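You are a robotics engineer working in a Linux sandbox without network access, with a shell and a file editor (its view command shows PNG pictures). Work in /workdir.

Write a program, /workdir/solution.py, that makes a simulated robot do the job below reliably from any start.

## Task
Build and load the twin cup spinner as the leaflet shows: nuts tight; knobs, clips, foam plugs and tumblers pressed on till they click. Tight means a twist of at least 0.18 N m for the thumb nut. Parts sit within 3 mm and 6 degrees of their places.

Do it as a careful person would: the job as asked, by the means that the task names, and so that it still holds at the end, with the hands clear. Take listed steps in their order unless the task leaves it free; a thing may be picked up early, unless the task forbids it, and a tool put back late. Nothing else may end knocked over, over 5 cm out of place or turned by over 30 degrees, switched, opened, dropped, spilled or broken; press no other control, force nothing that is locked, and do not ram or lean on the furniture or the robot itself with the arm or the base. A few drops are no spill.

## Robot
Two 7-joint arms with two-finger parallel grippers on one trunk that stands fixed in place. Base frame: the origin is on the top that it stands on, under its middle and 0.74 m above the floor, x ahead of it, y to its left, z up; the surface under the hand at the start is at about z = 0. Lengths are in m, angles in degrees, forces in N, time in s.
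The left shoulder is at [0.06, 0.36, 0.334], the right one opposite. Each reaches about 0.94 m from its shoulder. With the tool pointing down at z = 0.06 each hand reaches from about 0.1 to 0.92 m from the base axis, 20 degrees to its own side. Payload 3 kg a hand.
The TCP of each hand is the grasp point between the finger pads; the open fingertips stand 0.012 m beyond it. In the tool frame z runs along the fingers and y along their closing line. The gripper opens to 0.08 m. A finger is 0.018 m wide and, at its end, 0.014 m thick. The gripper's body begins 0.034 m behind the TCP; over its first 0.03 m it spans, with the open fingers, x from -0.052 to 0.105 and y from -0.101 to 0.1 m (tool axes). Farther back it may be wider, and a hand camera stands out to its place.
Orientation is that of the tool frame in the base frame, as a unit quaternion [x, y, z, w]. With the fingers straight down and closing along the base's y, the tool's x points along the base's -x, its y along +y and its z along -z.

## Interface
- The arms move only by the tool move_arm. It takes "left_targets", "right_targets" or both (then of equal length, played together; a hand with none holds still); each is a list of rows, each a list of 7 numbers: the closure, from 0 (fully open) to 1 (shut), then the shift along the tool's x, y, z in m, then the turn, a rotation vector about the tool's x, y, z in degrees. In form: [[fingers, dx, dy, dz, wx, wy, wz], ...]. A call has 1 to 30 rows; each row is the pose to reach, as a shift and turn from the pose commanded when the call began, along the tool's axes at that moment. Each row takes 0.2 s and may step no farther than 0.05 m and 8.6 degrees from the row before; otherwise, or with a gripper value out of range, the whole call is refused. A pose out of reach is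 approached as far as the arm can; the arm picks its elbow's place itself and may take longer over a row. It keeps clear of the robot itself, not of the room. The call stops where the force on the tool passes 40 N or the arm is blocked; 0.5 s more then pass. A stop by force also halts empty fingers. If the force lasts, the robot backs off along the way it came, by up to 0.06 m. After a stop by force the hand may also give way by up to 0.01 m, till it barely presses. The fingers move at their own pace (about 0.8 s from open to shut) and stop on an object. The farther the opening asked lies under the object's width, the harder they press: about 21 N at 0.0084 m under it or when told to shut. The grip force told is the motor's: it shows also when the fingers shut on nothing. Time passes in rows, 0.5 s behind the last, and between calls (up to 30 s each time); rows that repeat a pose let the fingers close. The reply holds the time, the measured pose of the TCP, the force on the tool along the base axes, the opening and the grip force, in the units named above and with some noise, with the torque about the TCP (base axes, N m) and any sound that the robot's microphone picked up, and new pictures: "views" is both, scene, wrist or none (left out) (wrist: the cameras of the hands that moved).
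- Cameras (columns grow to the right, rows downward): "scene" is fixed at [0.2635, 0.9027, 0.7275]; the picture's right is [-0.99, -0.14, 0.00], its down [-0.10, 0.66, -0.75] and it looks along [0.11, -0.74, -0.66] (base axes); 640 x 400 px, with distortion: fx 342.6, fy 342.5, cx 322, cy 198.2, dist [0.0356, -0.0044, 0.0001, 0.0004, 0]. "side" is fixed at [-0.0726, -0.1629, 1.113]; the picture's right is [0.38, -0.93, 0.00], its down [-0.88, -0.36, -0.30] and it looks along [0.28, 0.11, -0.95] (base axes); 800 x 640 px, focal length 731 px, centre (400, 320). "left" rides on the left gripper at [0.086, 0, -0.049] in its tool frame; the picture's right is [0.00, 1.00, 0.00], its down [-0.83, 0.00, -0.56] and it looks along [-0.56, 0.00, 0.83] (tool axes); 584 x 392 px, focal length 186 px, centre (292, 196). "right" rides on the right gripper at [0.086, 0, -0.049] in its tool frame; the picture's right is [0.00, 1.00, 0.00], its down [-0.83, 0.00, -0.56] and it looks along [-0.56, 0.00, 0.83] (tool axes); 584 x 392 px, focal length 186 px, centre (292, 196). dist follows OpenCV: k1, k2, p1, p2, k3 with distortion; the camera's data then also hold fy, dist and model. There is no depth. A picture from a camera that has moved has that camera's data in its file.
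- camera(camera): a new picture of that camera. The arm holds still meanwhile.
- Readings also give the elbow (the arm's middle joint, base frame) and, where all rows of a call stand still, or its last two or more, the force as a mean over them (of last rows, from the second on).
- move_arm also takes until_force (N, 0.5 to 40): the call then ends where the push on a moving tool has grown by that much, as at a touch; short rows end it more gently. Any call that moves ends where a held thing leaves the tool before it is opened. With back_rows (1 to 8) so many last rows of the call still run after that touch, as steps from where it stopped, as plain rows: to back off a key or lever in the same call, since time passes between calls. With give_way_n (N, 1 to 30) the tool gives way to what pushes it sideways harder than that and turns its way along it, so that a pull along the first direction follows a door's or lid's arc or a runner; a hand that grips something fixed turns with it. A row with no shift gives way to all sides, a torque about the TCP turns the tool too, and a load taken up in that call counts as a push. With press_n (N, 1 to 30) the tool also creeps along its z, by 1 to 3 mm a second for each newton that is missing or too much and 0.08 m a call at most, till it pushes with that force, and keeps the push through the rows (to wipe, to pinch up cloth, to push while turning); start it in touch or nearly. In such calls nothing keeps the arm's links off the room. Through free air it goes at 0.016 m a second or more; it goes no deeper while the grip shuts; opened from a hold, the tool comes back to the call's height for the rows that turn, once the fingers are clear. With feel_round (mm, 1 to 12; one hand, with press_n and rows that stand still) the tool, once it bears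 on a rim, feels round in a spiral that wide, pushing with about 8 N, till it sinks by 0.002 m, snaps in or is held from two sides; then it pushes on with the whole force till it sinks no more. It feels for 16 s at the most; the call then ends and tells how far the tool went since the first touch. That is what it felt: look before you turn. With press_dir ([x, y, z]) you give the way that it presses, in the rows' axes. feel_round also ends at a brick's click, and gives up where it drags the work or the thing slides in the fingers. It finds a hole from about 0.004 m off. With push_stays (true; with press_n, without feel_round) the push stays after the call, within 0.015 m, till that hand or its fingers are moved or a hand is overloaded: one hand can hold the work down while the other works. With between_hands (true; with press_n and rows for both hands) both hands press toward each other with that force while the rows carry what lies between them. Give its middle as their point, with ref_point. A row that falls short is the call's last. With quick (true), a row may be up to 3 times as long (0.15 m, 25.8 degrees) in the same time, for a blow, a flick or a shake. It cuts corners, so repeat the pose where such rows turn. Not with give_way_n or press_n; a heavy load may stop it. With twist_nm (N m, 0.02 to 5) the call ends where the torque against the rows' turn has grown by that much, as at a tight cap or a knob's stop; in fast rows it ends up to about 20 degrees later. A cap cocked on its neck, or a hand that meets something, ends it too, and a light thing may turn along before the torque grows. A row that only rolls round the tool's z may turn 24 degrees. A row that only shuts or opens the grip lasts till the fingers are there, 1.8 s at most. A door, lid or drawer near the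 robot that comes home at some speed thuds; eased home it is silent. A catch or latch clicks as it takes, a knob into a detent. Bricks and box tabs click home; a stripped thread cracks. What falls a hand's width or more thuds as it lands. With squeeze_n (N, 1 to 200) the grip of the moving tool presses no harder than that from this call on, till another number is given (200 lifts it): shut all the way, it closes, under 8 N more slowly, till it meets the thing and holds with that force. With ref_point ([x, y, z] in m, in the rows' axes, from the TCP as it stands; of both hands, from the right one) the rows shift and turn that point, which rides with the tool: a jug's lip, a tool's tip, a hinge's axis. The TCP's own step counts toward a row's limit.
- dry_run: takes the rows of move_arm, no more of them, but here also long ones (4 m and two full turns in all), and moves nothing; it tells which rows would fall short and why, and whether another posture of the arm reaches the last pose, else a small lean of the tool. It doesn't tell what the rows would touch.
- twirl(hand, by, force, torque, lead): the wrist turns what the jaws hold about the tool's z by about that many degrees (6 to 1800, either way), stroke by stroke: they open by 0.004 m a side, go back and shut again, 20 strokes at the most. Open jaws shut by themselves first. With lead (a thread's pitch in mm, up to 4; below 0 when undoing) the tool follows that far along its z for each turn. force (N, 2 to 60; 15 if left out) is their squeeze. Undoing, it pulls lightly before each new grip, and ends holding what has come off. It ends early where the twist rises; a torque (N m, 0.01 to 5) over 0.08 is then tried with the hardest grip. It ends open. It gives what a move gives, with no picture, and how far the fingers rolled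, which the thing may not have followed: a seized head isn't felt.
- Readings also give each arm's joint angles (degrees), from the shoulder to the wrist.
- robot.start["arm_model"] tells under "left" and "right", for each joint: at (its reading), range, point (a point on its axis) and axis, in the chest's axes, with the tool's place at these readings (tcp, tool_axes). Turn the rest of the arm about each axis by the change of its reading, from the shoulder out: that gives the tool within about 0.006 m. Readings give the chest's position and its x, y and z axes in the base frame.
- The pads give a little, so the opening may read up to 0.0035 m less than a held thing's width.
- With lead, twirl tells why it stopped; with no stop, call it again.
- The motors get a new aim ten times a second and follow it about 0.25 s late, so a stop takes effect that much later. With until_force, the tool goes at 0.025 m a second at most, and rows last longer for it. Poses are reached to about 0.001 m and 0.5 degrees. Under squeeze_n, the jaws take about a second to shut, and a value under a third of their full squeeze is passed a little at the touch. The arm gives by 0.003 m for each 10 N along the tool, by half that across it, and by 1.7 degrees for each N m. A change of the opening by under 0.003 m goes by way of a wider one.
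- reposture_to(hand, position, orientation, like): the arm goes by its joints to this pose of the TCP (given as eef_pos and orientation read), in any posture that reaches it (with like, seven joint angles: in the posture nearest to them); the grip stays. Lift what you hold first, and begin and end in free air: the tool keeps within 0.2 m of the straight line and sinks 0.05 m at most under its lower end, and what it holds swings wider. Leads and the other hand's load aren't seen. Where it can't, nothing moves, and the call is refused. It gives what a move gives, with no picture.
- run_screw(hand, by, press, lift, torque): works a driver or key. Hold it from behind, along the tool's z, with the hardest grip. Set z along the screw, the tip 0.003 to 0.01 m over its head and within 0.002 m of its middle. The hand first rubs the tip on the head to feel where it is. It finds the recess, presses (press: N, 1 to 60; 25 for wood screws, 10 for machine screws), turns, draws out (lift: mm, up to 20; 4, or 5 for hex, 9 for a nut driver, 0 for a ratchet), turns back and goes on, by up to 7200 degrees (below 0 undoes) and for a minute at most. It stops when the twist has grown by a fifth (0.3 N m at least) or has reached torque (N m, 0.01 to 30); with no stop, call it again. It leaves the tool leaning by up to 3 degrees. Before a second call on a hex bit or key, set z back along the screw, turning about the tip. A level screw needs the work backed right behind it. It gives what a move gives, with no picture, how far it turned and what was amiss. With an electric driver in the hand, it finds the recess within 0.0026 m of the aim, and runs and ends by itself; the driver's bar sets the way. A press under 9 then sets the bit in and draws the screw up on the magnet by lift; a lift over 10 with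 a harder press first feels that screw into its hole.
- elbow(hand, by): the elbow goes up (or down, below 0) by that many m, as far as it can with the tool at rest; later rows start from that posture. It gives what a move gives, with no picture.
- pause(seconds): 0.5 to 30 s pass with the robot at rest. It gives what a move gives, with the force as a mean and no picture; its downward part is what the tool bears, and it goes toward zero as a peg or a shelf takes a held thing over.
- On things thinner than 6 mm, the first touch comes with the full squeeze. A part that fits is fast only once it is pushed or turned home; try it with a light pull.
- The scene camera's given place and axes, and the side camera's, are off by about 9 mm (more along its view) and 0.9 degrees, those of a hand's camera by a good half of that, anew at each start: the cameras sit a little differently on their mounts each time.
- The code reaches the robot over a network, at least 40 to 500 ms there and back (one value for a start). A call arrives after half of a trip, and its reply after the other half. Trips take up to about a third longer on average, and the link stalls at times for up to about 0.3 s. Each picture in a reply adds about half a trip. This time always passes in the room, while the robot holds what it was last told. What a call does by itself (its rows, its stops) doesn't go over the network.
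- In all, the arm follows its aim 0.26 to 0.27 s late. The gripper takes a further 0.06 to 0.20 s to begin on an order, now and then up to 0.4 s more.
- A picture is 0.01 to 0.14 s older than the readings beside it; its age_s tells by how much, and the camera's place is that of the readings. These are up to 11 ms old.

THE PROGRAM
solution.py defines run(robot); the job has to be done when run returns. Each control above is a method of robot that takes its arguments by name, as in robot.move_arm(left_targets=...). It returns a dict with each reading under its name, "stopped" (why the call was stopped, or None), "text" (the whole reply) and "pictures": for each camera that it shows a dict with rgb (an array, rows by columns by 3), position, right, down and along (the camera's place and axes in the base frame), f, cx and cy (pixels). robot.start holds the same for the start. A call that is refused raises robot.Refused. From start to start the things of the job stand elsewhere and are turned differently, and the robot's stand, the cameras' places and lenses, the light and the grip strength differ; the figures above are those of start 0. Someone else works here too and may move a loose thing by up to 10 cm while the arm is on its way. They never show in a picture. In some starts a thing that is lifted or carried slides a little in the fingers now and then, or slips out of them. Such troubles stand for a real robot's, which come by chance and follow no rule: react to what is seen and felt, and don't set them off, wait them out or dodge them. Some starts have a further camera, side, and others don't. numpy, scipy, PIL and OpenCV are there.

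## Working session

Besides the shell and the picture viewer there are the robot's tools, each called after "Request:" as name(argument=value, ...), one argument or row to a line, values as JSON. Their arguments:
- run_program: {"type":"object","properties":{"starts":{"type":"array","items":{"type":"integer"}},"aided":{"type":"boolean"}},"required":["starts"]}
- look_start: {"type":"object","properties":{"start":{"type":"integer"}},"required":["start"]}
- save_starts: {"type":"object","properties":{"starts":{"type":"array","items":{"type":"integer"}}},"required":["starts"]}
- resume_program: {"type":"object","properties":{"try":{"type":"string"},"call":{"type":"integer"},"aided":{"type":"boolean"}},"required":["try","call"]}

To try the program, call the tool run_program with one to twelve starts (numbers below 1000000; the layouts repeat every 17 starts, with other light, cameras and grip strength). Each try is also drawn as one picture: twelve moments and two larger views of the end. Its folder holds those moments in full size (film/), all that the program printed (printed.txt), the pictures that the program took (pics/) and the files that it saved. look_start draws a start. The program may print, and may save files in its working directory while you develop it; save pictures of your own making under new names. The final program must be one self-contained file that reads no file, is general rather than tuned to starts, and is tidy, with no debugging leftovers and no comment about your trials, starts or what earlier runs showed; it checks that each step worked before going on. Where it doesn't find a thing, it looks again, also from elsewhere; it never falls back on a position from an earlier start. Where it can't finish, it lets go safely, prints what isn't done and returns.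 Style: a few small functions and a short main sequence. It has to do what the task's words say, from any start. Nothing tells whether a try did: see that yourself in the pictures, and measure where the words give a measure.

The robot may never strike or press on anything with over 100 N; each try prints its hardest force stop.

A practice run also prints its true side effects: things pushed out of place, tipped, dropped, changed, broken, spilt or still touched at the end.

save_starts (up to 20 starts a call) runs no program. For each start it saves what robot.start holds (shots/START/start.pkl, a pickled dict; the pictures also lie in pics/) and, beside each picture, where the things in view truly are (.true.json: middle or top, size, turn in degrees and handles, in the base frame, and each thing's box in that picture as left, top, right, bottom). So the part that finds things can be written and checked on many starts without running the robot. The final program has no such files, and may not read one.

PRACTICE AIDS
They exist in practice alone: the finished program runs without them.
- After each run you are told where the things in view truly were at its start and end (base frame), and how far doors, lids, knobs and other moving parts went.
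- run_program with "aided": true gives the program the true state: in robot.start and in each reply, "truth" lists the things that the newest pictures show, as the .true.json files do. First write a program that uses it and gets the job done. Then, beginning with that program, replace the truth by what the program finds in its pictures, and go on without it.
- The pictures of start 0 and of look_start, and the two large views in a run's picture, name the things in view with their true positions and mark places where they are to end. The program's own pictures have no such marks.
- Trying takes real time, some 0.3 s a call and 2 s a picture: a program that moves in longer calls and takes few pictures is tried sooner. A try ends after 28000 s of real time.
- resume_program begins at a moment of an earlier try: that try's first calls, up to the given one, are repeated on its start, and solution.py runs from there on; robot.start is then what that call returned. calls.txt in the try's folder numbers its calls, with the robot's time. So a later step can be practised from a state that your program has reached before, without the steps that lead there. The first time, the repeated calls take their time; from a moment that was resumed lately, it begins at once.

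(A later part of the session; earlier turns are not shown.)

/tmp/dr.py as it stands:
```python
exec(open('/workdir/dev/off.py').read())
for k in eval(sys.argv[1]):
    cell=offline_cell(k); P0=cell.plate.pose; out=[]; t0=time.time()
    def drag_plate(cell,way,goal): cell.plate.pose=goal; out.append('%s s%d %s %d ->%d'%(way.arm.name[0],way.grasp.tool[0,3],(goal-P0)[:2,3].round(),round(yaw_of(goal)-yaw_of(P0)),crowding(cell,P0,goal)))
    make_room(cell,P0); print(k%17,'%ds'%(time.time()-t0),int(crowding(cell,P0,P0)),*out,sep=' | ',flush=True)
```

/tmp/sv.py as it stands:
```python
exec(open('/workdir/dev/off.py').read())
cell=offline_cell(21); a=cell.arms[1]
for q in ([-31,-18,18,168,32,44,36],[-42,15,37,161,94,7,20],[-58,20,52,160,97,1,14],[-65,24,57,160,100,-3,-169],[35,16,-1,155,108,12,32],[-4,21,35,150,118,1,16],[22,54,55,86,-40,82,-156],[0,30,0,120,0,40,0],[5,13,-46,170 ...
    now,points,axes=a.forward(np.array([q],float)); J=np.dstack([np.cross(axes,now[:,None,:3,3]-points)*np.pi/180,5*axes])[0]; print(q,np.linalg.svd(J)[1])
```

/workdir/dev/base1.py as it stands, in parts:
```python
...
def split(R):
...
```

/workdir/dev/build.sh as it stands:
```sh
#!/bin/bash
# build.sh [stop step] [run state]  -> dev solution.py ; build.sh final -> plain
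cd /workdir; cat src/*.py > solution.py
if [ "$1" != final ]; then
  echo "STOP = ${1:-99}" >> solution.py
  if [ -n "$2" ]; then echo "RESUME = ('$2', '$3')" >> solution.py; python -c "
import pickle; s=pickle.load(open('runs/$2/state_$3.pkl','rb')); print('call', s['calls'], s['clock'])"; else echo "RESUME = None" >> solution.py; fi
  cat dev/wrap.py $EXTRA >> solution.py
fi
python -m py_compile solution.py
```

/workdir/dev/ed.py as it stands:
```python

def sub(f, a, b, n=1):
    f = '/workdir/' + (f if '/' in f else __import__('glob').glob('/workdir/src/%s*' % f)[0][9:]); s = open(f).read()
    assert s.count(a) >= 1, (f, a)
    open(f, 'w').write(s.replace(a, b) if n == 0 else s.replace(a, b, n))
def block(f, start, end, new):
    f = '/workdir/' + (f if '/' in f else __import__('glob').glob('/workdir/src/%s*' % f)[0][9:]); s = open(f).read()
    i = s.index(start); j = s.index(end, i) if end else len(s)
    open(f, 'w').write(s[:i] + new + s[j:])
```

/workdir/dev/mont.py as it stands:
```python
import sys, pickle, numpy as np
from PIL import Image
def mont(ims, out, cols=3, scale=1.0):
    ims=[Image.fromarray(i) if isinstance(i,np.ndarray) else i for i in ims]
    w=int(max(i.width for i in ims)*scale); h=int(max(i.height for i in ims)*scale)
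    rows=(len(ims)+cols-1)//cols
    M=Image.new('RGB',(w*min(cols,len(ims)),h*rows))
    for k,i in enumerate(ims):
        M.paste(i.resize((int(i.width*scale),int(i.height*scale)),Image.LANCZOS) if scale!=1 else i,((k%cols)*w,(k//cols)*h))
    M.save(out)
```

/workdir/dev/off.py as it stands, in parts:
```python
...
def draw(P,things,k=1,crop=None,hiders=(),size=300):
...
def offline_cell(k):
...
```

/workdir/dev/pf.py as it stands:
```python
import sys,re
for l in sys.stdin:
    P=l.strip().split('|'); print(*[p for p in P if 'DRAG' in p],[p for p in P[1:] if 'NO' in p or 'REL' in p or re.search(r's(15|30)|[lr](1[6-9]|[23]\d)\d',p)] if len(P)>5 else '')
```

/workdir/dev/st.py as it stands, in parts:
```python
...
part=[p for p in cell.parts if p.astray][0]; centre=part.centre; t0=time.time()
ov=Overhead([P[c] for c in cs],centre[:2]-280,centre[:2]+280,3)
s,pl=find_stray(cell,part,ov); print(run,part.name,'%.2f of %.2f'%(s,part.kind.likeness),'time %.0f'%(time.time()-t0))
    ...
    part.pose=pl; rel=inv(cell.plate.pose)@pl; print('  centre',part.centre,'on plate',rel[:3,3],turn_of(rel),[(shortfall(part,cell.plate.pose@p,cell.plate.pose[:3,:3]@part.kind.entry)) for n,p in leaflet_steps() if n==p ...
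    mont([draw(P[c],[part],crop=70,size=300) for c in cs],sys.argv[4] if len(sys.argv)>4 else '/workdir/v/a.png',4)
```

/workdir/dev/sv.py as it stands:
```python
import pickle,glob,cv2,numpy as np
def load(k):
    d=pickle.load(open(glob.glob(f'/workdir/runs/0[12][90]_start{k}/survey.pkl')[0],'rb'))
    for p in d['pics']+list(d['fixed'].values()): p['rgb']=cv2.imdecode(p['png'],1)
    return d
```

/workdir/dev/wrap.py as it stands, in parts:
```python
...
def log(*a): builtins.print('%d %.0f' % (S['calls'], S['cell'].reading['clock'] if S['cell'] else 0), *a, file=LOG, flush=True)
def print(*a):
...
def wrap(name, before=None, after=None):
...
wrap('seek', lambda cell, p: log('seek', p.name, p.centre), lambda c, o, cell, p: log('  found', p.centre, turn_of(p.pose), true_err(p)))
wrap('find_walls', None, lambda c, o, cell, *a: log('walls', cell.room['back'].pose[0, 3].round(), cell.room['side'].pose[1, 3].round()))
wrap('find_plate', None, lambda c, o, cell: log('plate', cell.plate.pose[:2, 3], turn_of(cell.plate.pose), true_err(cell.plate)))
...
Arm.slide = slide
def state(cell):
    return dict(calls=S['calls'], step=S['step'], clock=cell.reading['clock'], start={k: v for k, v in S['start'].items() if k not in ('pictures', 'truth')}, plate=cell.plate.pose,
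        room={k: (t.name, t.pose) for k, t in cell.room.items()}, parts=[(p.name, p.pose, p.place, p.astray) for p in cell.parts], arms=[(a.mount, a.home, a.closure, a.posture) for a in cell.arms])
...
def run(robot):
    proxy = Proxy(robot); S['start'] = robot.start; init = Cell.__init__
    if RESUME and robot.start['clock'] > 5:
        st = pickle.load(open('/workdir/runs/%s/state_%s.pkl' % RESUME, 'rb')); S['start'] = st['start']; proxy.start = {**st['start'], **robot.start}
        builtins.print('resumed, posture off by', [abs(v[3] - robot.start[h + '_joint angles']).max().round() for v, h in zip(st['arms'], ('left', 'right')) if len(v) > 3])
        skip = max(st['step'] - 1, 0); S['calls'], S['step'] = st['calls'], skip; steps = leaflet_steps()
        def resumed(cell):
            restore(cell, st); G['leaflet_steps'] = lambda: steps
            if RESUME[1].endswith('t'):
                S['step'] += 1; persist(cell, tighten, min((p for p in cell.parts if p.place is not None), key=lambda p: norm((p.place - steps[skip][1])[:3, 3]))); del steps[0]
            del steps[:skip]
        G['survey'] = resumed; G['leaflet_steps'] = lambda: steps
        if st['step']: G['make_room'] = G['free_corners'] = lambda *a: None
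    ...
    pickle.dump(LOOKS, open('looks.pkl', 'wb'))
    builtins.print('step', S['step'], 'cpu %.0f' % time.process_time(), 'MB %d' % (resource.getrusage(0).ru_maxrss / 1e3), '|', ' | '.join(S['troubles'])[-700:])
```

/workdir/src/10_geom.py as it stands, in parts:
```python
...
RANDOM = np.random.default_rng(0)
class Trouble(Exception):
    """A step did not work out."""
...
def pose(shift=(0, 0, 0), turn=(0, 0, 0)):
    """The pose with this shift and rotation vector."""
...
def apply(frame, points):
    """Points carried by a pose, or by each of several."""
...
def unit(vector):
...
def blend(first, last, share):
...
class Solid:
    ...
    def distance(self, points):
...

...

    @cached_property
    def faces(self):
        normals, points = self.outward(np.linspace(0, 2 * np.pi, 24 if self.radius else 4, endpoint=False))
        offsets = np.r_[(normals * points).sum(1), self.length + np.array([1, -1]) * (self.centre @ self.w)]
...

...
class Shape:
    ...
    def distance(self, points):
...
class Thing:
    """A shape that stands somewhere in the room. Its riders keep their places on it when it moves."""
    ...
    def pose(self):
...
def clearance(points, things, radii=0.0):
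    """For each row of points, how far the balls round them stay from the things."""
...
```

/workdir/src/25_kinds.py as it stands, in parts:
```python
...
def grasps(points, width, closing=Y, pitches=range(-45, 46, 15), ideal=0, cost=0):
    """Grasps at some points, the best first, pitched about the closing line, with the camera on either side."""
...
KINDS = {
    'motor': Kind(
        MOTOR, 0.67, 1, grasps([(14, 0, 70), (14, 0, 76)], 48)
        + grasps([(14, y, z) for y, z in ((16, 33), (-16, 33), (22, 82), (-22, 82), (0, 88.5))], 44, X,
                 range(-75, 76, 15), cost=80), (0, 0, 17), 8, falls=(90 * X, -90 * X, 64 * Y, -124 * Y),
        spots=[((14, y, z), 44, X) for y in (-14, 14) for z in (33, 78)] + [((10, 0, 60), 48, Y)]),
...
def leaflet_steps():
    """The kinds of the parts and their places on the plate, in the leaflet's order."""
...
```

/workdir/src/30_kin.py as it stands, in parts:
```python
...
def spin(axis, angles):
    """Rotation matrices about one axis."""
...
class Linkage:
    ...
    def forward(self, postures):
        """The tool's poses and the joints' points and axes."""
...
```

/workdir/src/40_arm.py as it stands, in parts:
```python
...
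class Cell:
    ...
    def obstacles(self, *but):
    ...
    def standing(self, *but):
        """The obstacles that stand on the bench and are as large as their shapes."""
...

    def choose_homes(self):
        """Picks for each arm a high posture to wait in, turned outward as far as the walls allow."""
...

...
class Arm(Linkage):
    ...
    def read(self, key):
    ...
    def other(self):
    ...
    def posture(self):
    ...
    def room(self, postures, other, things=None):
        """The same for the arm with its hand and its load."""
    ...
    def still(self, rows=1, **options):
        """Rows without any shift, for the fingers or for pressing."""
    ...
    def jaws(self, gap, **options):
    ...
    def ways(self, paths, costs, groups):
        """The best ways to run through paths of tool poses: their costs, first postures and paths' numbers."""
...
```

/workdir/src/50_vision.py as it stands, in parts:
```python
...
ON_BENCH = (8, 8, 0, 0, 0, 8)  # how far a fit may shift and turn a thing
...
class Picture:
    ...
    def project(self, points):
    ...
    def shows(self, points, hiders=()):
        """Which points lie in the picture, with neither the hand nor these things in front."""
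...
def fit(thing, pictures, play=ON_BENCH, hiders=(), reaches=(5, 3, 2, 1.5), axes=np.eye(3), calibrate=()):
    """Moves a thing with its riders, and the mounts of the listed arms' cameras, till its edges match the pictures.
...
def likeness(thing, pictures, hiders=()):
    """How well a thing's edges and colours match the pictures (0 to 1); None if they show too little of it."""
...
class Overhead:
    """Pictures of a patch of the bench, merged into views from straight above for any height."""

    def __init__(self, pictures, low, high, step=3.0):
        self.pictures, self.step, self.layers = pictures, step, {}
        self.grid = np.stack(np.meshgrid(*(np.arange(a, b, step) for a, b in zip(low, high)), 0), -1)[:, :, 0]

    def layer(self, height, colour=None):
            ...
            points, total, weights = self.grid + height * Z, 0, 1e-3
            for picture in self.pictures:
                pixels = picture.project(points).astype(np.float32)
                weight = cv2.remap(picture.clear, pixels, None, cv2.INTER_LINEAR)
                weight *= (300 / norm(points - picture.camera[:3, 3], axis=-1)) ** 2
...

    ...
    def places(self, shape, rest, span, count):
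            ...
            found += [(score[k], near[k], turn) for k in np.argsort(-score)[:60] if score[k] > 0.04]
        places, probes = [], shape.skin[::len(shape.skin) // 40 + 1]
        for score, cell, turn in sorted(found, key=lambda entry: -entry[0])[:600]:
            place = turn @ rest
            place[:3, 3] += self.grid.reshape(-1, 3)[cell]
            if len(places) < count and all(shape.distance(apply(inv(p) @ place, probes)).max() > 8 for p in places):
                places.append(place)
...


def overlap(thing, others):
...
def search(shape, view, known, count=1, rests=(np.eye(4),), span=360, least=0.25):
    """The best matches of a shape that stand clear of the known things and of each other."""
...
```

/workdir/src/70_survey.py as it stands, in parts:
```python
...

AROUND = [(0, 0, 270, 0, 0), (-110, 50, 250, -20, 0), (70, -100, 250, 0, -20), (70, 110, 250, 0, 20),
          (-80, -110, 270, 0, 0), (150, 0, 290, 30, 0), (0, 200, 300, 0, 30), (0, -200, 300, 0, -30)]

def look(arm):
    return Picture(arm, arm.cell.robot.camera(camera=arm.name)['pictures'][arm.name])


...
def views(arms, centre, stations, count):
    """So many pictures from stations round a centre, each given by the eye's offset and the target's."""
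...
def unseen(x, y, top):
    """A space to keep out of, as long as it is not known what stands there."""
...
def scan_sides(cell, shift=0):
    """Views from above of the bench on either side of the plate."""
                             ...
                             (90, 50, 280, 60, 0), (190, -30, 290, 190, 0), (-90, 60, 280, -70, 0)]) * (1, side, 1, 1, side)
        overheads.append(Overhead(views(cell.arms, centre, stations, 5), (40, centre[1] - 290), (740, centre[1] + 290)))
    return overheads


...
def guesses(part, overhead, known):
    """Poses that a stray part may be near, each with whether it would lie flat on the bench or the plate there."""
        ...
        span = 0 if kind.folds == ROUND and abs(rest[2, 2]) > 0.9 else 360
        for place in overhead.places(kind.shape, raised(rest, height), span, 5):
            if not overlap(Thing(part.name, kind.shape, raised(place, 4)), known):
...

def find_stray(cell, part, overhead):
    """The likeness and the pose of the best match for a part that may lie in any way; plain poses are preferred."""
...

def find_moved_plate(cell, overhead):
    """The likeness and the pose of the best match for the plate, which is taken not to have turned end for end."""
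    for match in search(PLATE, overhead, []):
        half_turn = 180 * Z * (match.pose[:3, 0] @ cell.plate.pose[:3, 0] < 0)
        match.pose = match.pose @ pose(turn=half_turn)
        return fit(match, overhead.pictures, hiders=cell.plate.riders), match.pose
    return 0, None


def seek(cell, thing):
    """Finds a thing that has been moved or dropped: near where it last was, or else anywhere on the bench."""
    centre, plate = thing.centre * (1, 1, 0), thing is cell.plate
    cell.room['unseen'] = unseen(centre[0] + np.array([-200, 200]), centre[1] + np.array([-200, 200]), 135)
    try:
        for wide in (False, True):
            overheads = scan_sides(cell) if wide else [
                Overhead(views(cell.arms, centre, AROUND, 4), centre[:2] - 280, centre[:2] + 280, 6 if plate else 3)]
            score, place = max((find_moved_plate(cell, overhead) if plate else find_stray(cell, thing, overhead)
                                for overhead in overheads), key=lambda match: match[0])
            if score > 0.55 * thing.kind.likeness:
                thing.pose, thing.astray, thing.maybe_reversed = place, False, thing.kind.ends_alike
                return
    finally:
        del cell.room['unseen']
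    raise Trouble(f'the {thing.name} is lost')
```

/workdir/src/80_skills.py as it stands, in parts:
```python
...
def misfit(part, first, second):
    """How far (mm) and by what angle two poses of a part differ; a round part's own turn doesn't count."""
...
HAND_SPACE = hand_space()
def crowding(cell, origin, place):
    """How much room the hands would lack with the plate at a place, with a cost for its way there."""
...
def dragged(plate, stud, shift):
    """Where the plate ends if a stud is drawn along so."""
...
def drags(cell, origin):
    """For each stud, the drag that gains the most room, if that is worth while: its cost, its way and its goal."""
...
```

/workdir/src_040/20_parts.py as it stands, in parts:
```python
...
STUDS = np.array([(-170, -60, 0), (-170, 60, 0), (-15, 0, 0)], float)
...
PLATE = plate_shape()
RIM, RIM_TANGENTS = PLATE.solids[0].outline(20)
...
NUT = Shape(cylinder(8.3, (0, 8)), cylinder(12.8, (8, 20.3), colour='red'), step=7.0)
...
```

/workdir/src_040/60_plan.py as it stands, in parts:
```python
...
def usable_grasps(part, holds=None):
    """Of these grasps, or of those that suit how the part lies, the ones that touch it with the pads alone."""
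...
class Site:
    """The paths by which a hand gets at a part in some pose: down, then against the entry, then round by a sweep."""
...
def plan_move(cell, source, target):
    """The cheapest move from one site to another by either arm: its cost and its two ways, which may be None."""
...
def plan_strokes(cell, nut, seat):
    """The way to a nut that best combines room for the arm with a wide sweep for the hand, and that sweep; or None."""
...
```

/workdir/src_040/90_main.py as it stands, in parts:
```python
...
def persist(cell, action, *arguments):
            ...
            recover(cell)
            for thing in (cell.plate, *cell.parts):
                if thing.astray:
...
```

```bash
cd /workdir && python - <<'E'
exec(open('dev/ed.py').read())
block('50','''    @cached_property
    def clear(self):''','''    @cached_property
    def tints''','''    def clear(self, hiders):
        """Per pixel, whether the view goes past the hand and these things."""
        rows, columns = np.mgrid[1:self.rgb.shape[0]:2, 1:self.rgb.shape[1]:2]
        rays = np.c_[(np.c_[columns.ravel(), rows.ravel()] - self.middle) / self.focal, np.ones(rows.size)]
        seen = self.shows(apply(self.camera, 1500 * rays), hiders).reshape(rows.shape).astype(np.float32)
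        return cv2.resize(cv2.erode(seen, None), self.rgb.shape[1::-1])

''')
sub('50','''    """Pictures of a patch of the bench, merged into views from straight above for any height."""

    def __init__(self, pictures, low, high, step=3.0):
        self.pictures, self.step, self.layers = pictures, step, {}
''','''    """Pictures of a patch of the bench, less some known things, merged into views from above for any height."""

    def __init__(self, pictures, low, high, step=3.0, less=()):
        self.pictures, self.step, self.layers = pictures, step, {}
        self.masks = [picture.clear(less) for picture in pictures]
''')
sub('50','''            for picture in self.pictures:
                pixels = picture.project(points).astype(np.float32)
                weight = cv2.remap(picture.clear, pixels''','''            for picture, mask in zip(self.pictures, self.masks):
                pixels = picture.project(points).astype(np.float32)
                weight = cv2.remap(mask, pixels''')
sub('50','''        places, probes = [], shape.skin[::len(shape.skin) // 40 + 1]
''','''        places = []
''')
sub('50',"all(shape.distance(apply(inv(p) @ place, probes)).max() > 8 for p in places)","not any(shape.coincides(place, other) for other in places)")
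sub('10','''    @cached_property
    def skin(self):
        points = np.vstack''','''    def coincides(self, first, second):
        """Whether the shape fills about the same space in two poses."""
        return self.distance(apply(inv(first) @ second, self.skin[::len(self.skin) // 40 + 1])).max() < 8

    @cached_property
    def skin(self):
        points = np.vstack''')
sub('40','''    def choose_homes(self):''','''    def loose(self):
        """The parts that are known to lie about."""
        return [thing for thing in self.obstacles() if thing in self.parts and thing.place is None]

    def choose_homes(self):''')
block('70',"AROUND = [","def look(arm)",'''def around():
    """Stations from which to look at a point from all sides, others each time."""
    stations = np.array([(0, 0, 270, 0, 0), (-110, 50, 250, -20, 0), (70, -100, 250, 0, -20), (70, 110, 250, 0, 20),
                         (-80, -110, 270, 0, 0), (150, 0, 290, 30, 0), (0, 200, 300, 0, 30), (0, -200, 300, 0, -30),
                         (-170, 0, 300, -30, 0)])
    turn = spin(Z, RANDOM.uniform(0, 360))[:2, :2]
    return np.c_[stations[:, :2] @ turn, stations[:, 2], stations[:, 3:] @ turn]


''')
sub('80',"AROUND","around()")
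sub('70',"""        overheads.append(Overhead(views(cell.arms, centre, stations, 5), (40, centre[1] - 290), (740, centre[1] + 290)))""",
"""        pictures = views(cell.arms, centre, stations, 5)
        overheads.append(Overhead(pictures, (40, centre[1] - 290), (740, centre[1] + 290), less=cell.loose()))""")
sub('70',"span, 5):","span, 8):")
block('70',"def find_stray","def find_moved_plate",'''def plausible(cell, thing):
    """Whether a stray part could lie so: borne by something, and neither in a loose part nor where its twin is."""
    points = apply(thing.pose, thing.shape.skin)[None]
    lowest, twins = points[..., 2].min(), [other for other in cell.standing() if other.name == thing.name]
    return (min(lowest, clearance(points, cell.standing())[0]) < 3.5 and not overlap(thing, twins)
            and min(lowest, clearance(points, cell.loose())[0]) > -3.5)


def find_stray(cell, part, overhead):
    """The merit and the pose of the best match for a part that may lie in any way; plain poses are preferred."""
    known, matches = cell.standing(cell.room['rack']), [(0, None)]
    for place, flat in guesses(part, overhead, known):
        thing = Thing(part.name, part.shape, place)
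        for play, handicap in ((ON_BENCH, 0), ((8, 8, 8, 0, 0, 8), 0.04), ((4, 4, 4, 8, 8, 4), 0.08))[not flat:]:
            fit(thing, overhead.pictures, play, known, (5, 3, 2))
            score = ((likeness(thing, overhead.pictures, known) or 0) - handicap) / part.kind.likeness
            if score > 0.55 and plausible(cell, thing):
                doubts = sum(part.shape.coincides(thing.pose, other) for other in part.refuted)
                matches.append((score * 0.8 ** doubts, thing.pose))
            if score < 0.2:
                break
    return max(matches, key=lambda match: match[0])


''')
block('70',"def find_moved_plate",None,'''def find_moved_plate(cell, overhead):
    """The merit and the pose of the best match for the plate, which is taken not to have turned end for end."""
    for match in search(PLATE, overhead, []):
        match.pose = match.pose @ pose(turn=180 * Z * (match.pose[:3, 0] @ cell.plate.pose[:3, 0] < 0))
        found = fit(match, overhead.pictures, hiders=cell.plate.riders)
        if found > 0.35:
            return found, match.pose
    return 0, None


def look_near(cell, centre, step):
    """A view from above round a point. The loose parts there are fitted anew; those that don't show are astray."""
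    pictures = views(cell.arms, centre, around(), 4)
    for part in cell.loose():
        if norm((part.centre - centre)[:2]) < 170:
            seen, hiders = Thing(part.name, part.shape, part.pose), cell.standing(part, cell.room['rack'])
            fit(seen, pictures, hiders=hiders)
            score = likeness(seen, pictures, hiders)
            part.astray = score is not None and score < 0.45 * part.kind.likeness
            part.pose = seen.pose if (score or 0) > 0.7 * part.kind.likeness else part.pose
    return [Overhead(pictures, centre[:2] - 280, centre[:2] + 280, step, cell.loose())]


def seek(cell, thing):
    """Finds a thing that has been moved or dropped: near where it last was, or else anywhere on the bench."""
    centre, plate = thing.centre * (1, 1, 0), thing is cell.plate
    cell.room['unseen'] = unseen(centre[0] + np.array([-200, 200]), centre[1] + np.array([-200, 200]), 135)
    try:
        for wide in (False, True):
            overheads = scan_sides(cell) if wide else look_near(cell, centre, 6 if plate else 3)
            _, place = max((find_moved_plate(cell, overhead) if plate else find_stray(cell, thing, overhead)
                            for overhead in overheads), key=lambda match: match[0])
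            if place is not None:
                thing.pose, thing.astray, thing.maybe_reversed = place, False, thing.kind.ends_alike
                return
    finally:
        del cell.room['unseen']
    raise Trouble(f'the {thing.name} is lost')
''')
sub('90',"for thing in (cell.plate, *cell.parts):","for thing in 2 * [cell.plate, *cell.parts]:")
sub('dev/st.py',"ov=Overhead([P[c] for c in cs],centre[:2]-280,centre[:2]+280,3)","views=lambda *a:[P[c] for c in cs]\nov=look_near(cell,centre*(1,1,0),3)[0]; print('astray',[p.name for p in cell.parts if p.astray])")
E
cat /tmp/pa.txt /tmp/pb.txt | python dev/pf.py
```

```text
9 41 DRAG [0. 0.] 0 ['nut r21 36/36 s30 l44 -27', 'arm r38 15/14 REL']
```

```bash
cd /workdir && cat > dev/stress.py <<'E'

# ---- forced drops
import random as _r, os as _os
SR = _r.Random(_os.getpid() + int(time.time())); S.update(plan=None, dropped={})
def a_close(c, o, way):
    n = S['dropped'].get(S['step'], 0)
    S['plan'] = SR.choice('ltttd') if SR.random() < (DROP_P, 0.0)[min(n, 1)] and S['step'] >= DROP_FROM else None
wrap('close_on', None, a_close)
def let_fall(arm):
    log('DROP', S['plan'], arm.load.name, apply(arm.pose @ arm.hold, arm.load.shape.centre)[0], 'on plate', apply(inv(S['cell'].plate.pose) @ arm.pose @ arm.hold, arm.load.shape.centre)[0])
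    S['troubles'].append('%d DROP' % S['step']); S['plan'] = None; S['dropped'][S['step']] = 1
    c = arm.closure; arm.jaws(min(arm.gap + 8, 80)); arm.still(2); arm.jaws(0); arm.closure = c
    raise Trouble('fell')
_sl, _rp = Arm.slide, Arm.reposture
def sl(arm, tool, *a, **k):
    dz = (tool - arm.pose)[2, 3]
    if arm.load and (S['plan'] == 'l' and dz > 20 or S['plan'] == 'd' and dz < -15):
        _sl(arm, blend(arm.pose, tool, SR.uniform(0.2, 1)), *a, **k); let_fall(arm)
    return _sl(arm, tool, *a, **k)
def rp(arm, posture, tool):
    if arm.load and S['plan'] == 't':
        q = arm.posture + SR.uniform(0.1, 1) * (posture - arm.posture)
        if _rp(arm, q, arm.forward(q[None])[0][0]): let_fall(arm)
    return _rp(arm, posture, tool)
Arm.slide, Arm.reposture = sl, rp
_tighten = tighten
def tighten(cell, nut):
    if abs(nut.place[1, 3]) > 10: _tighten(cell, nut)
_persist = persist
def persist(cell, action, *a):
    try: return _persist(cell, action, *a)
    except Trouble as t:
        print('FAILED', t)
        if action.__name__ != 'install': return
        for arm in cell.arms:
            if arm.load: arm.jaws(80); arm.load.astray = True; arm.load = None
            arm.trail = []
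        cell.parts = [p for p in cell.parts if not p.astray]
        if a[0].split()[-1] in ('motor', 'bridge', 'arm', 'plug'): raise
        return Thing('none', NUT, pose())
TRIES = 14
E
python - <<'E'
exec(open('/workdir/dev/ed.py').read())
sub('dev/wrap.py',"def state(cell):",'''_reposture = Arm.reposture
def reposture(arm, posture, tool):
    q0 = arm.posture
    try: out = _reposture(arm, posture, tool)
    except Trouble as t:
        log('  REPOSTURE stop', q0.round(), posture.round(), arm.posture.round(), arm.pose[:3, 3]); raise
    if out and abs(arm.posture - posture).max() > 10: log('  REPOSTURE off', q0.round(), posture.round(), arm.posture.round())
    return out
Arm.reposture = reposture
def state(cell):''')
sub('dev/wrap.py',"wrap('find_walls'","wrap('look_near', None, lambda c, o, cell, *a: log('  astray', [p.name for p in cell.parts if p.astray]))\nwrap('find_walls'")
sub('dev/wrap.py',"' | '.join(S['troubles'])[-700:]","' | '.join(S['troubles'])[-400:]")
E
sleep 420; cat /tmp/pa.txt /tmp/pb.txt | python dev/pf.py
```

```text
0 64 DRAG [37. 43.] 0 ['mot l133 75/75 REL', 'nut l36 27/27 s15 l57 27', 'nut l73 54/54 s22 l162 36']
1 60 DRAG [ 77. -27.] -13 ['mot l114 75/75 REL', 'nut l21 27/27 REL', 'nut r48 -18/-18 s30 r74 -27']
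2 45 DRAG [-15.   4.] 3 ['arm r21 15/14 REL', 'cli l5 -15/-15 REL', 'cli r175 45/45']
3 41 DRAG [-15.  -1.] 3 ['tra r167 45/45 REL', 'arm r177 30/31 REL', 'plu r160 -30/61']
4 55 DRAG [-10.  -1.] 2 ['nut l58 -18/-18 s15 r92 54', 'arm r77 0/-1 REL', 'cli l15 -30/-30 REL', 'cli r171 45/45']
5 70 DRAG [ 0. 17.] -6 ['sad r162 30/30', 'arm r70 30/29 REL', 'cli l0 0/0 REL', 'cli r167 45/45']
6 57 DRAG [ 63. -21.] -1 ['nut r41 18/18 NOSTROKE', 'nut l87 -18/-18 s15 l79 -9', 'sad l6 15/15 REL', 'tra r83 30/30 REL', 'arm r78 15/14 REL', 'cli r222 45/45']
7 69 DRAG [-1. -3.] 6 ['mot l133 75/75 REL', 'nut l75 54/54 s30 r92 -27']
9 41 DRAG [0. 0.] 0 ['nut r21 36/36 s30 l44 -27', 'arm r38 15/14 REL']
10 49 DRAG [18. -2.] 0 ['nut l54 -18/-18 s15 l64 -9', 'tra r51 15/15 REL', 'arm r16 15/14 REL', 'cli r187 45/45']
11 68 DRAG [-32.   5.] 0 ['cli r34 0/0 REL', 'cli l-5 0/0 REL', 'plu r32 30/30 REL', 'tra r109 45/45 REL', 'arm r37 30/29 REL']
12 64 DRAG [-21.   8.] 4 ['arm r14 15/14 REL', 'cli r28 30/30 REL', 'cli r168 45/45']
13 51 DRAG [14.  5.] -3 ['kno l39 0/0 REL', 'arm r46 15/14 REL', 'cli l7 -15/-15 REL', 'cli r176 45/45']
14 73 DRAG [ 26. -11.] -4 ['nut l39 54/48 REL', 'sad l37 0/0 REL', 'tra r67 15/15 REL', 'tra r13 15/15 REL', 'tra r125 30/30 REL', 'arm r38 15/14 REL', 'arm r40 15/14 REL']
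15 80 DRAG [-15.  -5.] -2 ['nut r63 36/36 s45 r168 -18', 'sad l22 0/0 REL', 'arm r143 30/31 REL', 'cli r225 45/45']
16 60 DRAG [-11.  -7.] 0 ['nut r21 54/48 REL', 'plu r53 60/60 REL', 'plu r23 30/30 REL', 'tra r75 45/45 REL', 'arm r41 0/-1 REL']
```

```bash
cd /workdir && cat > /tmp/l6.py <<'E'
exec(open('/workdir/dev/off.py').read())
cell=offline_cell(23); P0=cell.plate.pose.copy()
orig=[p.pose for p in cell.parts]
fixed = [thing for thing in cell.obstacles(cell.plate, *cell.parts) if thing.name != 'bench']
for dx,dy,yaw in eval(sys.argv[1]):
    cell.plate.pose=pose((dx,dy,0))@P0@pose(turn=yaw*Z); out=[]
    for p,o in zip(cell.parts,orig): p.pose,p.place=o,None
    out.append('room %d crowd %d'%(clearance(apply(cell.plate.pose,RIM)[None],cell.standing(cell.plate))[0],crowding(cell,P0,cell.plate.pose)))
    for name,place in leaflet_steps():
        goal=cell.plate.pose@place; entry=cell.plate.pose[:3,:3]@KINDS[name].entry
        p=[p for p in cell.parts if p.name==name and p.place is None][0]
        if place[1,3]<=0 and name not in('knob','motor','nut'):
            s=Site(cell,p,usable_grasps(p),goal,entry)
            c=[min([w.cost for w in s.ways(a)],default=999) for a in cell.arms]
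            if min(c)>90: out.append('%s %d'%(name.split()[-1][:3],min(c)))
        p.pose=goal; p.place=place
        if name=='nut':
            w,sw=plan_strokes(cell,p,pose(-6.7*Z)@goal); out.append('s%d %s%d'%(sw,w.arm.name[0],w.cost) if w else 'NOSTROKE')
    print(dx,dy,yaw,' | '.join(out),clearance(apply(cell.plate.pose,HAND_SPACE),fixed).round().astype(int)[[1,3,5,6,8,10,12,14,16,18]],flush=True)
E
(OMP_NUM_THREADS=1 python /tmp/l6.py "[(63,-21,-1),(57,-20,-1),(50,-20,0),(57,-20,3),(63,-20,3),(57,-20,6),(45,-20,3)]" > /tmp/pa.txt &  OMP_NUM_THREADS=1 python /tmp/l6.py "[(57,0,0),(57,0,3),(57,-40,0),(57,-40,3),(65,-40,3),(65,-20,6),(70,-20,6)]" > /tmp/pb.txt; wait); cat /tmp/pa.txt /tmp/pb.txt
```

```text
63 -21 -1 room 5 crowd 195 | s15 l48 | s75 l41 | s15 l79 | cli 138 [26 -1  7 -5 25 -4 17 40 40 40]
57 -20 -1 room 6 crowd 211 | s15 l39 | s75 l41 | s22 l108 | sad 91 | cli 154 [ 31   5  13 -11  20 -10  12  40  40  40]
50 -20 0 room 6 crowd 235 | s15 l41 | s75 l41 | s15 r175 | sad 97 | cli 174 [ 40  13  20 -18  18 -16  10  40  40  40]
57 -20 3 room 8 crowd 175 | s30 l44 | s75 l52 | s15 r140 | sad 93 | cli 159 [ 40  16  20 -12  30  -7  23  40  40  40]
63 -20 3 room 8 crowd 158 | s30 l43 | s75 l52 | s22 l95 | cli 147 [39 11 14 -6 34 -1 27 40 40 40]
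57 -20 6 room 8 crowd 177 | s30 l41 | s75 l52 | s15 l104 | sad 92 | cli 160 [ 40  25  25 -12  38  -3  30  40  40  40]
45 -20 3 room 6 crowd 260 | s30 l44 | s75 l56 | s15 r166 | sad 102 | cli 191 [ 40  26  30 -24  23 -17  15  40  40  40]
57 0 0 room 19 crowd 252 | bri 104 | s45 l45 | s75 l48 | s22 l67 | sad 91 | tra 96 | arm 128 | cli 161 [ 36   8  14 -14  13 -14   1  40  40  40]
57 0 3 room 15 crowd 215 | s15 l48 | s75 l44 | s22 l78 | sad 93 | arm 98 | cli 161 [ 40  16  20 -14  18 -13   9  40  40  40]
57 -40 0 room 1 crowd 170 | s30 r46 | s75 l40 | s15 r121 | sad 90 | cli 148 [34  7 14 -8 37 -1 30 40 40 40]
57 -40 3 room 0 crowd 152 | s60 r67 | s75 l52 | s15 r108 | cli 150 [40 15 19 -8 40  3 37 40 40 40]
65 -40 3 room 0 crowd 139 | s30 r41 | s75 l45 | s15 r104 | cli 133 [37  9 12 -1 40 10 40 40 40 40]
65 -20 6 room 9 crowd 142 | s30 l43 | s75 l52 | s15 r109 | cli 139 [40 18 18 -4 40  4 37 40 40 40]
70 -20 6 room 9 crowd 137 | s30 l45 | s75 l52 | s15 r105 | cli 130 [40 13 14  0 40  9 40 40 40 40]
```

```bash
cd /workdir && python - <<'E'
exec(open('dev/ed.py').read())
block('80',"def drags(cell","def drag_plate",'''def drags(cell, lack):
    """For each stud, the drag that lessens a lack most, if that is worth while: its cost, its way and its goal."""
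    shifts = np.array(list(itertools.product(range(-36, 37, 6), range(-72, 73, 6), [0.0])))
    for stud in STUDS:
        goals = [dragged(cell.plate, stud, shift) for shift in shifts]
        lacks = np.array([lack(goal) for goal in goals])
        for k in np.argsort(lacks)[:min((lacks < lack(cell.plate.pose) - 12).sum(), 60):12]:
            holds = [grasp for yaw in (0, 45, 90, -45) for rise, pitches in ((22, (-15, 0, 15)), (25, (-30, 30)))
                     for grasp in grasps([stud + rise * Z], 6, spin(Z, yaw) @ unit(shifts[k]), pitches, cost=abs(yaw) / 3)]
            cost, way, _ = plan_move(cell, *(Site(cell, cell.plate, holds, place) for place in (cell.plate.pose, goals[k])))
            if way:
                yield lacks[k] + 0.1 * cost, way, goals[k]
                break


''')
block('80',"    for _ in range(8):\n        best = min(drags",None,'''    def lack(place):
        return crowding(cell, origin, place) + misfit(cell.plate, place, target) @ (4, 32)

    target = min((origin @ pose((dx, dy, 0), yaw * Z) for dx, dy, yaw in itertools.product(
        range(-45, 46, 15), range(-72, 73, 12), range(-12, 13, 3))), key=lambda place: crowding(cell, origin, place))
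    for _ in range(6):
        needed = crowding(cell, origin, cell.plate.pose) > 1.1 * crowding(cell, origin, target) + 10
        best = min(drags(cell, lack) if needed else (), key=lambda drag: drag[0], default=None)
        if not best:
            return
        drag_plate(cell, *best[1:])
''')
block('80',"def crowding(cell","def dragged",'''def crowding(cell, origin, place):
    """How much room the hands and the plate itself would lack with the plate at a place, and a cost for the way."""
    fixed = [thing for thing in cell.obstacles(cell.plate, *cell.parts) if thing.name != 'bench']
    staying = [part for part in cell.parts if part.name not in ('motor', 'bridge', 'nut')]
    points, rim = apply(place, HAND_SPACE), clearance(apply(place, RIM)[None], cell.standing(cell.plate))
    lacks = np.maximum(np.r_[25 - clearance(points, fixed), 8 - clearance(points[:6], staying), 30 * (6 - rim)], 0)
    return lacks @ lacks / 20 + (misfit(cell.plate, origin, place) ** 2) @ (0.012, 0.3)


''')
E
(OMP_NUM_THREADS=1 python /tmp/dr.py "range(17,26)" > /tmp/pa.txt &  OMP_NUM_THREADS=1 python /tmp/dr.py "range(26,34)" > /tmp/pb.txt; wait); cat /tmp/pa.txt /tmp/pb.txt
```

```text
0 | 16s | 498 | r s-15 [34. 32.] -1 ->89
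1 | 25s | 1371 | r s-170 [ 43. -11.] -11 ->269 | r s-15 [ 79. -15.] -12 ->156
2 | 14s | 109 | l s-170 [-14.  -3.] 3 ->18
3 | 14s | 68 | r s-170 [-15.  -1.] 3 ->10
4 | 14s | 22 | l s-170 [-10.  -1.] 3 ->4
5 | 23s | 179 | l s-170 [13. 23.] -6 ->56 | r s-15 [-4. 14.] -6 ->26
6 | 32s | 1010 | l s-15 [ 71. -10.] -2 ->210 | l s-170 [ 53. -20.] 3 ->193 | l s-15 [72. -9.] 3 ->160
7 | 19s | 317 | r s-170 [-13.  23.] 6 ->91 | r s-15 [2. 2.] 6 ->55
8 | 11s | 54 | r s-170 [-15.  -1.] 3 ->7
9 | 6s | 2
10 | 14s | 31 | r s-15 [12. -1.] 0 ->5
11 | 29s | 89 | l s-15 [-23.  -6.] 1 ->26 | l s-170 [-11.   0.] -3 ->29 | l s-15 [-21.  -8.] -3 ->13
12 | 24s | 108 | l s-170 [-14.   5.] 3 ->29 | r s-15 [-26.   0.] 3 ->15
13 | 16s | 54 | l s-15 [24.  3.] -1 ->7
14 | 16s | 288 | l s-170 [ 22. -12.] -6 ->157
15 | 23s | 126 | r s-15 [-24.  -4.] 1 ->44 | l s-170 [-11.   1.] -3 ->24
16 | 12s | 22 | r s-15 [-12.  -1.] 0 ->3
```

```bash
cd /workdir && for s in 71 77 79; do grep -h -o '^[0-9]* [0-9]* == step.*' runs/040_start$s/log.txt | awk '{printf "%s:%s/%s ", $5, $2, $NF} END {print ""}'; done; ps aux --sort=-%cpu | head -5 | cut -c1-150
(OMP_NUM_THREADS=1 python dev/p1.py "[31,23,17,18,28]" > /tmp/pa.txt &  
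for c in "040_start68 10 920" "040_start73 11 886" "040_start84 12 785"; do OMP_NUM_THREADS=1 python dev/st.py $c v/st_$(echo $c | cut -c10-11).png; done; wait); cat /tmp/pa.txt | python dev/pf.py
```

```text
0:86/36 0:144/45 1:144/46 2:187/49 3:232/52 4:271/55 4:326/63 5:566/67 5:609/75 6:856/82 6:898/89 7:1226/98 8:1280/106 9:1330/113 10:1377/118 11:1423/124 12:1474/129 13:1589/143 14:1662/150 15:1784/165 16:1878/188 17:1936/196 18:1999/203 19:2062/210 20:2190/221 
0:110/35 0:110/39 1:110/40 2:201/47 3:252/49 4:310/53 4:358/60 5:717/67 5:788/75 6:1058/83 6:1120/91 7:1492/103 8:1586/125 9:1643/131 10:1704/136 11:1758/141 12:1809/145 13:1857/150 14:1925/155 15:2035/168 16:2138/177 17:2209/184 18:2282/194 19:2358/200 20:2430/206 
0:84/32 0:162/45 1:162/46 2:204/50 3:249/54 4:295/57 4:337/67 5:570/72 5:612/80 6:879/90 6:959/119 7:1276/128 8:1326/138 9:1375/144 10:1416/150 11:1554/164 12:1603/168 13:1741/183 14:1814/190 15:1953/204 16:2014/213 17:2068/220 18:2143/229 19:2193/236 20:2258/243 
USER       PID %CPU %MEM    VSZ   RSS TTY      STAT START   TIME COMMAND
root         1  0.5  0.3  69680 14504 ?        S<Ll Dec21   4:26 /process_api --firecracker-init --addr 0.0.0.0:2024 --max-ws-buffer-size 32768 --bloc
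root     11225  0.3  0.0      0     0 ?        I    04:02   0:14 [kdamond.0]
root       444  0.0  0.0   5568  1128 ?        Sl   Dec21   0:14 line_io_tools/binary_backend --uid 1000 --gid 1000 --startup-timeout 60 --env {"AWS_C
astray ['saddle', 'clip']
040_start68 saddle 0.71 of 0.45 time 23
  centre [468.22 399.7   15.  ] on plate [-307.35  113.53   30.  ] [179.96  -3.69  -0.  ] [None, None]
astray ['tray']
040_start73 tray 0.95 of 0.80 time 19
  centre [ 279.71 -768.02    8.  ] on plate [ 360.07 -133.92    0.  ] [  0.     0.   -26.97] [None, None]
astray ['tray']
040_start84 tray 1.02 of 0.80 time 40
  centre [185.24  55.75   8.  ] on plate [-294.49 -141.04    0.  ] [  -0.     -0.   -141.28] [None, None]
14 74 DRAG [ 22. -12.] -5 ['nut l39 54/48 REL', 'sad l38 0/0 REL', 'tra r81 30/30 REL', 'tra r16 30/30 REL', 'tra r135 30/30 REL', 'tra r164 45/45', 'arm r35 15/14 REL', 'arm r39 15/14 REL', 'arm r227 53/54']
6 76 DRAG [72. -9.] 2 ['tra r129 30/30 REL', 'arm r83 15/14 REL', 'cli l21 -30/-30 REL', 'cli r189 45/45']
0 63 DRAG [34. 32.] 0 ['mot l133 75/75 REL', 'nut l45 27/27 s30 l55 27', 'nut l74 54/54 s30 l168 -27']
1 72 DRAG [ 79. -15.] -12 ['mot l114 75/75 REL', 'nut l21 27/27 REL', 'nut r48 -18/-18 s30 r89 -27']
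11 91 DRAG [-21.  -8.] -2 ['nut r1 0/0 REL', 'cli r38 15/15 REL', 'cli l-5 0/0 REL', 'plu r32 30/30 REL', 'tra r111 45/45 REL', 'arm r37 30/29 REL', 'arm r247 46/47']
```

View /workdir/v/st_68.png

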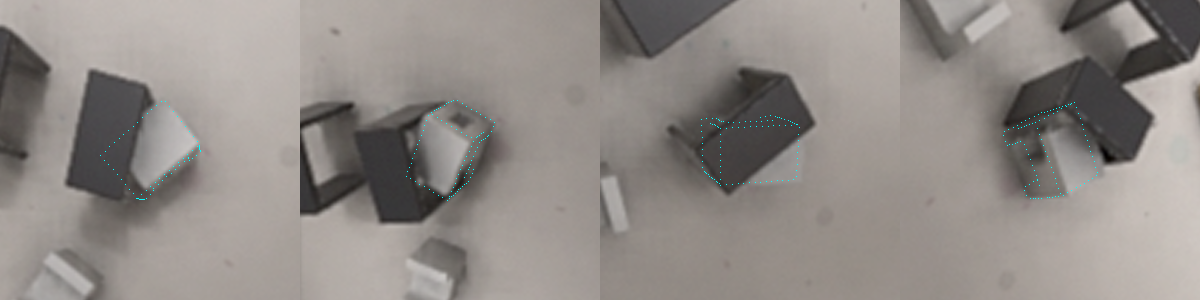

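```bash
cd /workdir && python - <<'E'
exec(open('dev/ed.py').read())
block('70',"def look_near",None,'''def relocate(cell, thing, overheads):
    """Takes up the best match for a stray thing, if there is one."""
    _, place = max((find_moved_plate(cell, overhead) if thing is cell.plate else find_stray(cell, thing, overhead)
                    for overhead in overheads), key=lambda match: match[0])
    if place is not None:
        thing.pose, thing.astray, thing.maybe_reversed = place, False, thing.kind.ends_alike


def look_near(cell, centre, step):
    """A view from above round a point. The loose parts there are found anew, as they may have been bumped."""
    pictures = views(cell.arms, centre, around(), 4)
    for part in [part for part in cell.loose() if norm((part.centre - centre)[:2]) < 170]:
        seen, hiders = Thing(part.name, part.shape, part.pose), cell.standing(part, cell.room['rack'])
        fit(seen, pictures, hiders=hiders)
        score = likeness(seen, pictures, hiders)
        if score is not None and score > 0.7 * part.kind.likeness:
            part.pose = seen.pose
        elif score is not None and score < 0.5 * part.kind.likeness:
            part.astray = True
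            relocate(cell, part, [Overhead(pictures, part.centre[:2] - 170, part.centre[:2] + 170, less=cell.loose())])
    return Overhead(pictures, centre[:2] - 280, centre[:2] + 280, step, cell.loose())


def seek(cell, thing):
    """Finds a thing that has been moved or dropped: near where it last was, or else anywhere on the bench."""
    centre = thing.centre * (1, 1, 0)
    cell.room['unseen'] = unseen(centre[0] + np.array([-200, 200]), centre[1] + np.array([-200, 200]), 135)
    try:
        relocate(cell, thing, [look_near(cell, centre, 6 if thing is cell.plate else 3)])
        if thing.astray:
            relocate(cell, thing, scan_sides(cell))
    finally:
        del cell.room['unseen']
    if thing.astray:
        raise Trouble(f'the {thing.name} is lost')
''')
sub('dev/st.py',"(1,1,0),3)[0]","(1,1,0),3)")
sub('dev/st.py',"draw(P[c],[part],crop=70,size=300)","draw(P[c],[part]+[p for p in cell.loose() if norm(p.centre-part.centre)<45],crop=70,size=300)")
E
for c in "040_start68 10 920" "040_start68 10 975" ; do OMP_NUM_THREADS=1 python dev/st.py $c v/st_$(echo $c | cut -c16-19).png & done; wait;  dev/build.sh 1
```

```text
astray ['saddle']
040_start68 saddle 0.90 of 0.45 time 20
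  centre [482.37 389.11  30.26] on plate [-307.22  141.24   30.16] [87.32 25.   28.36] [None, None]
astray ['saddle']
040_start68 saddle 0.89 of 0.45 time 37
  centre [467.17 400.39  22.  ] on plate [-307.87  112.39   37.  ] [179.95  -4.1   -0.  ] [None, None]
```

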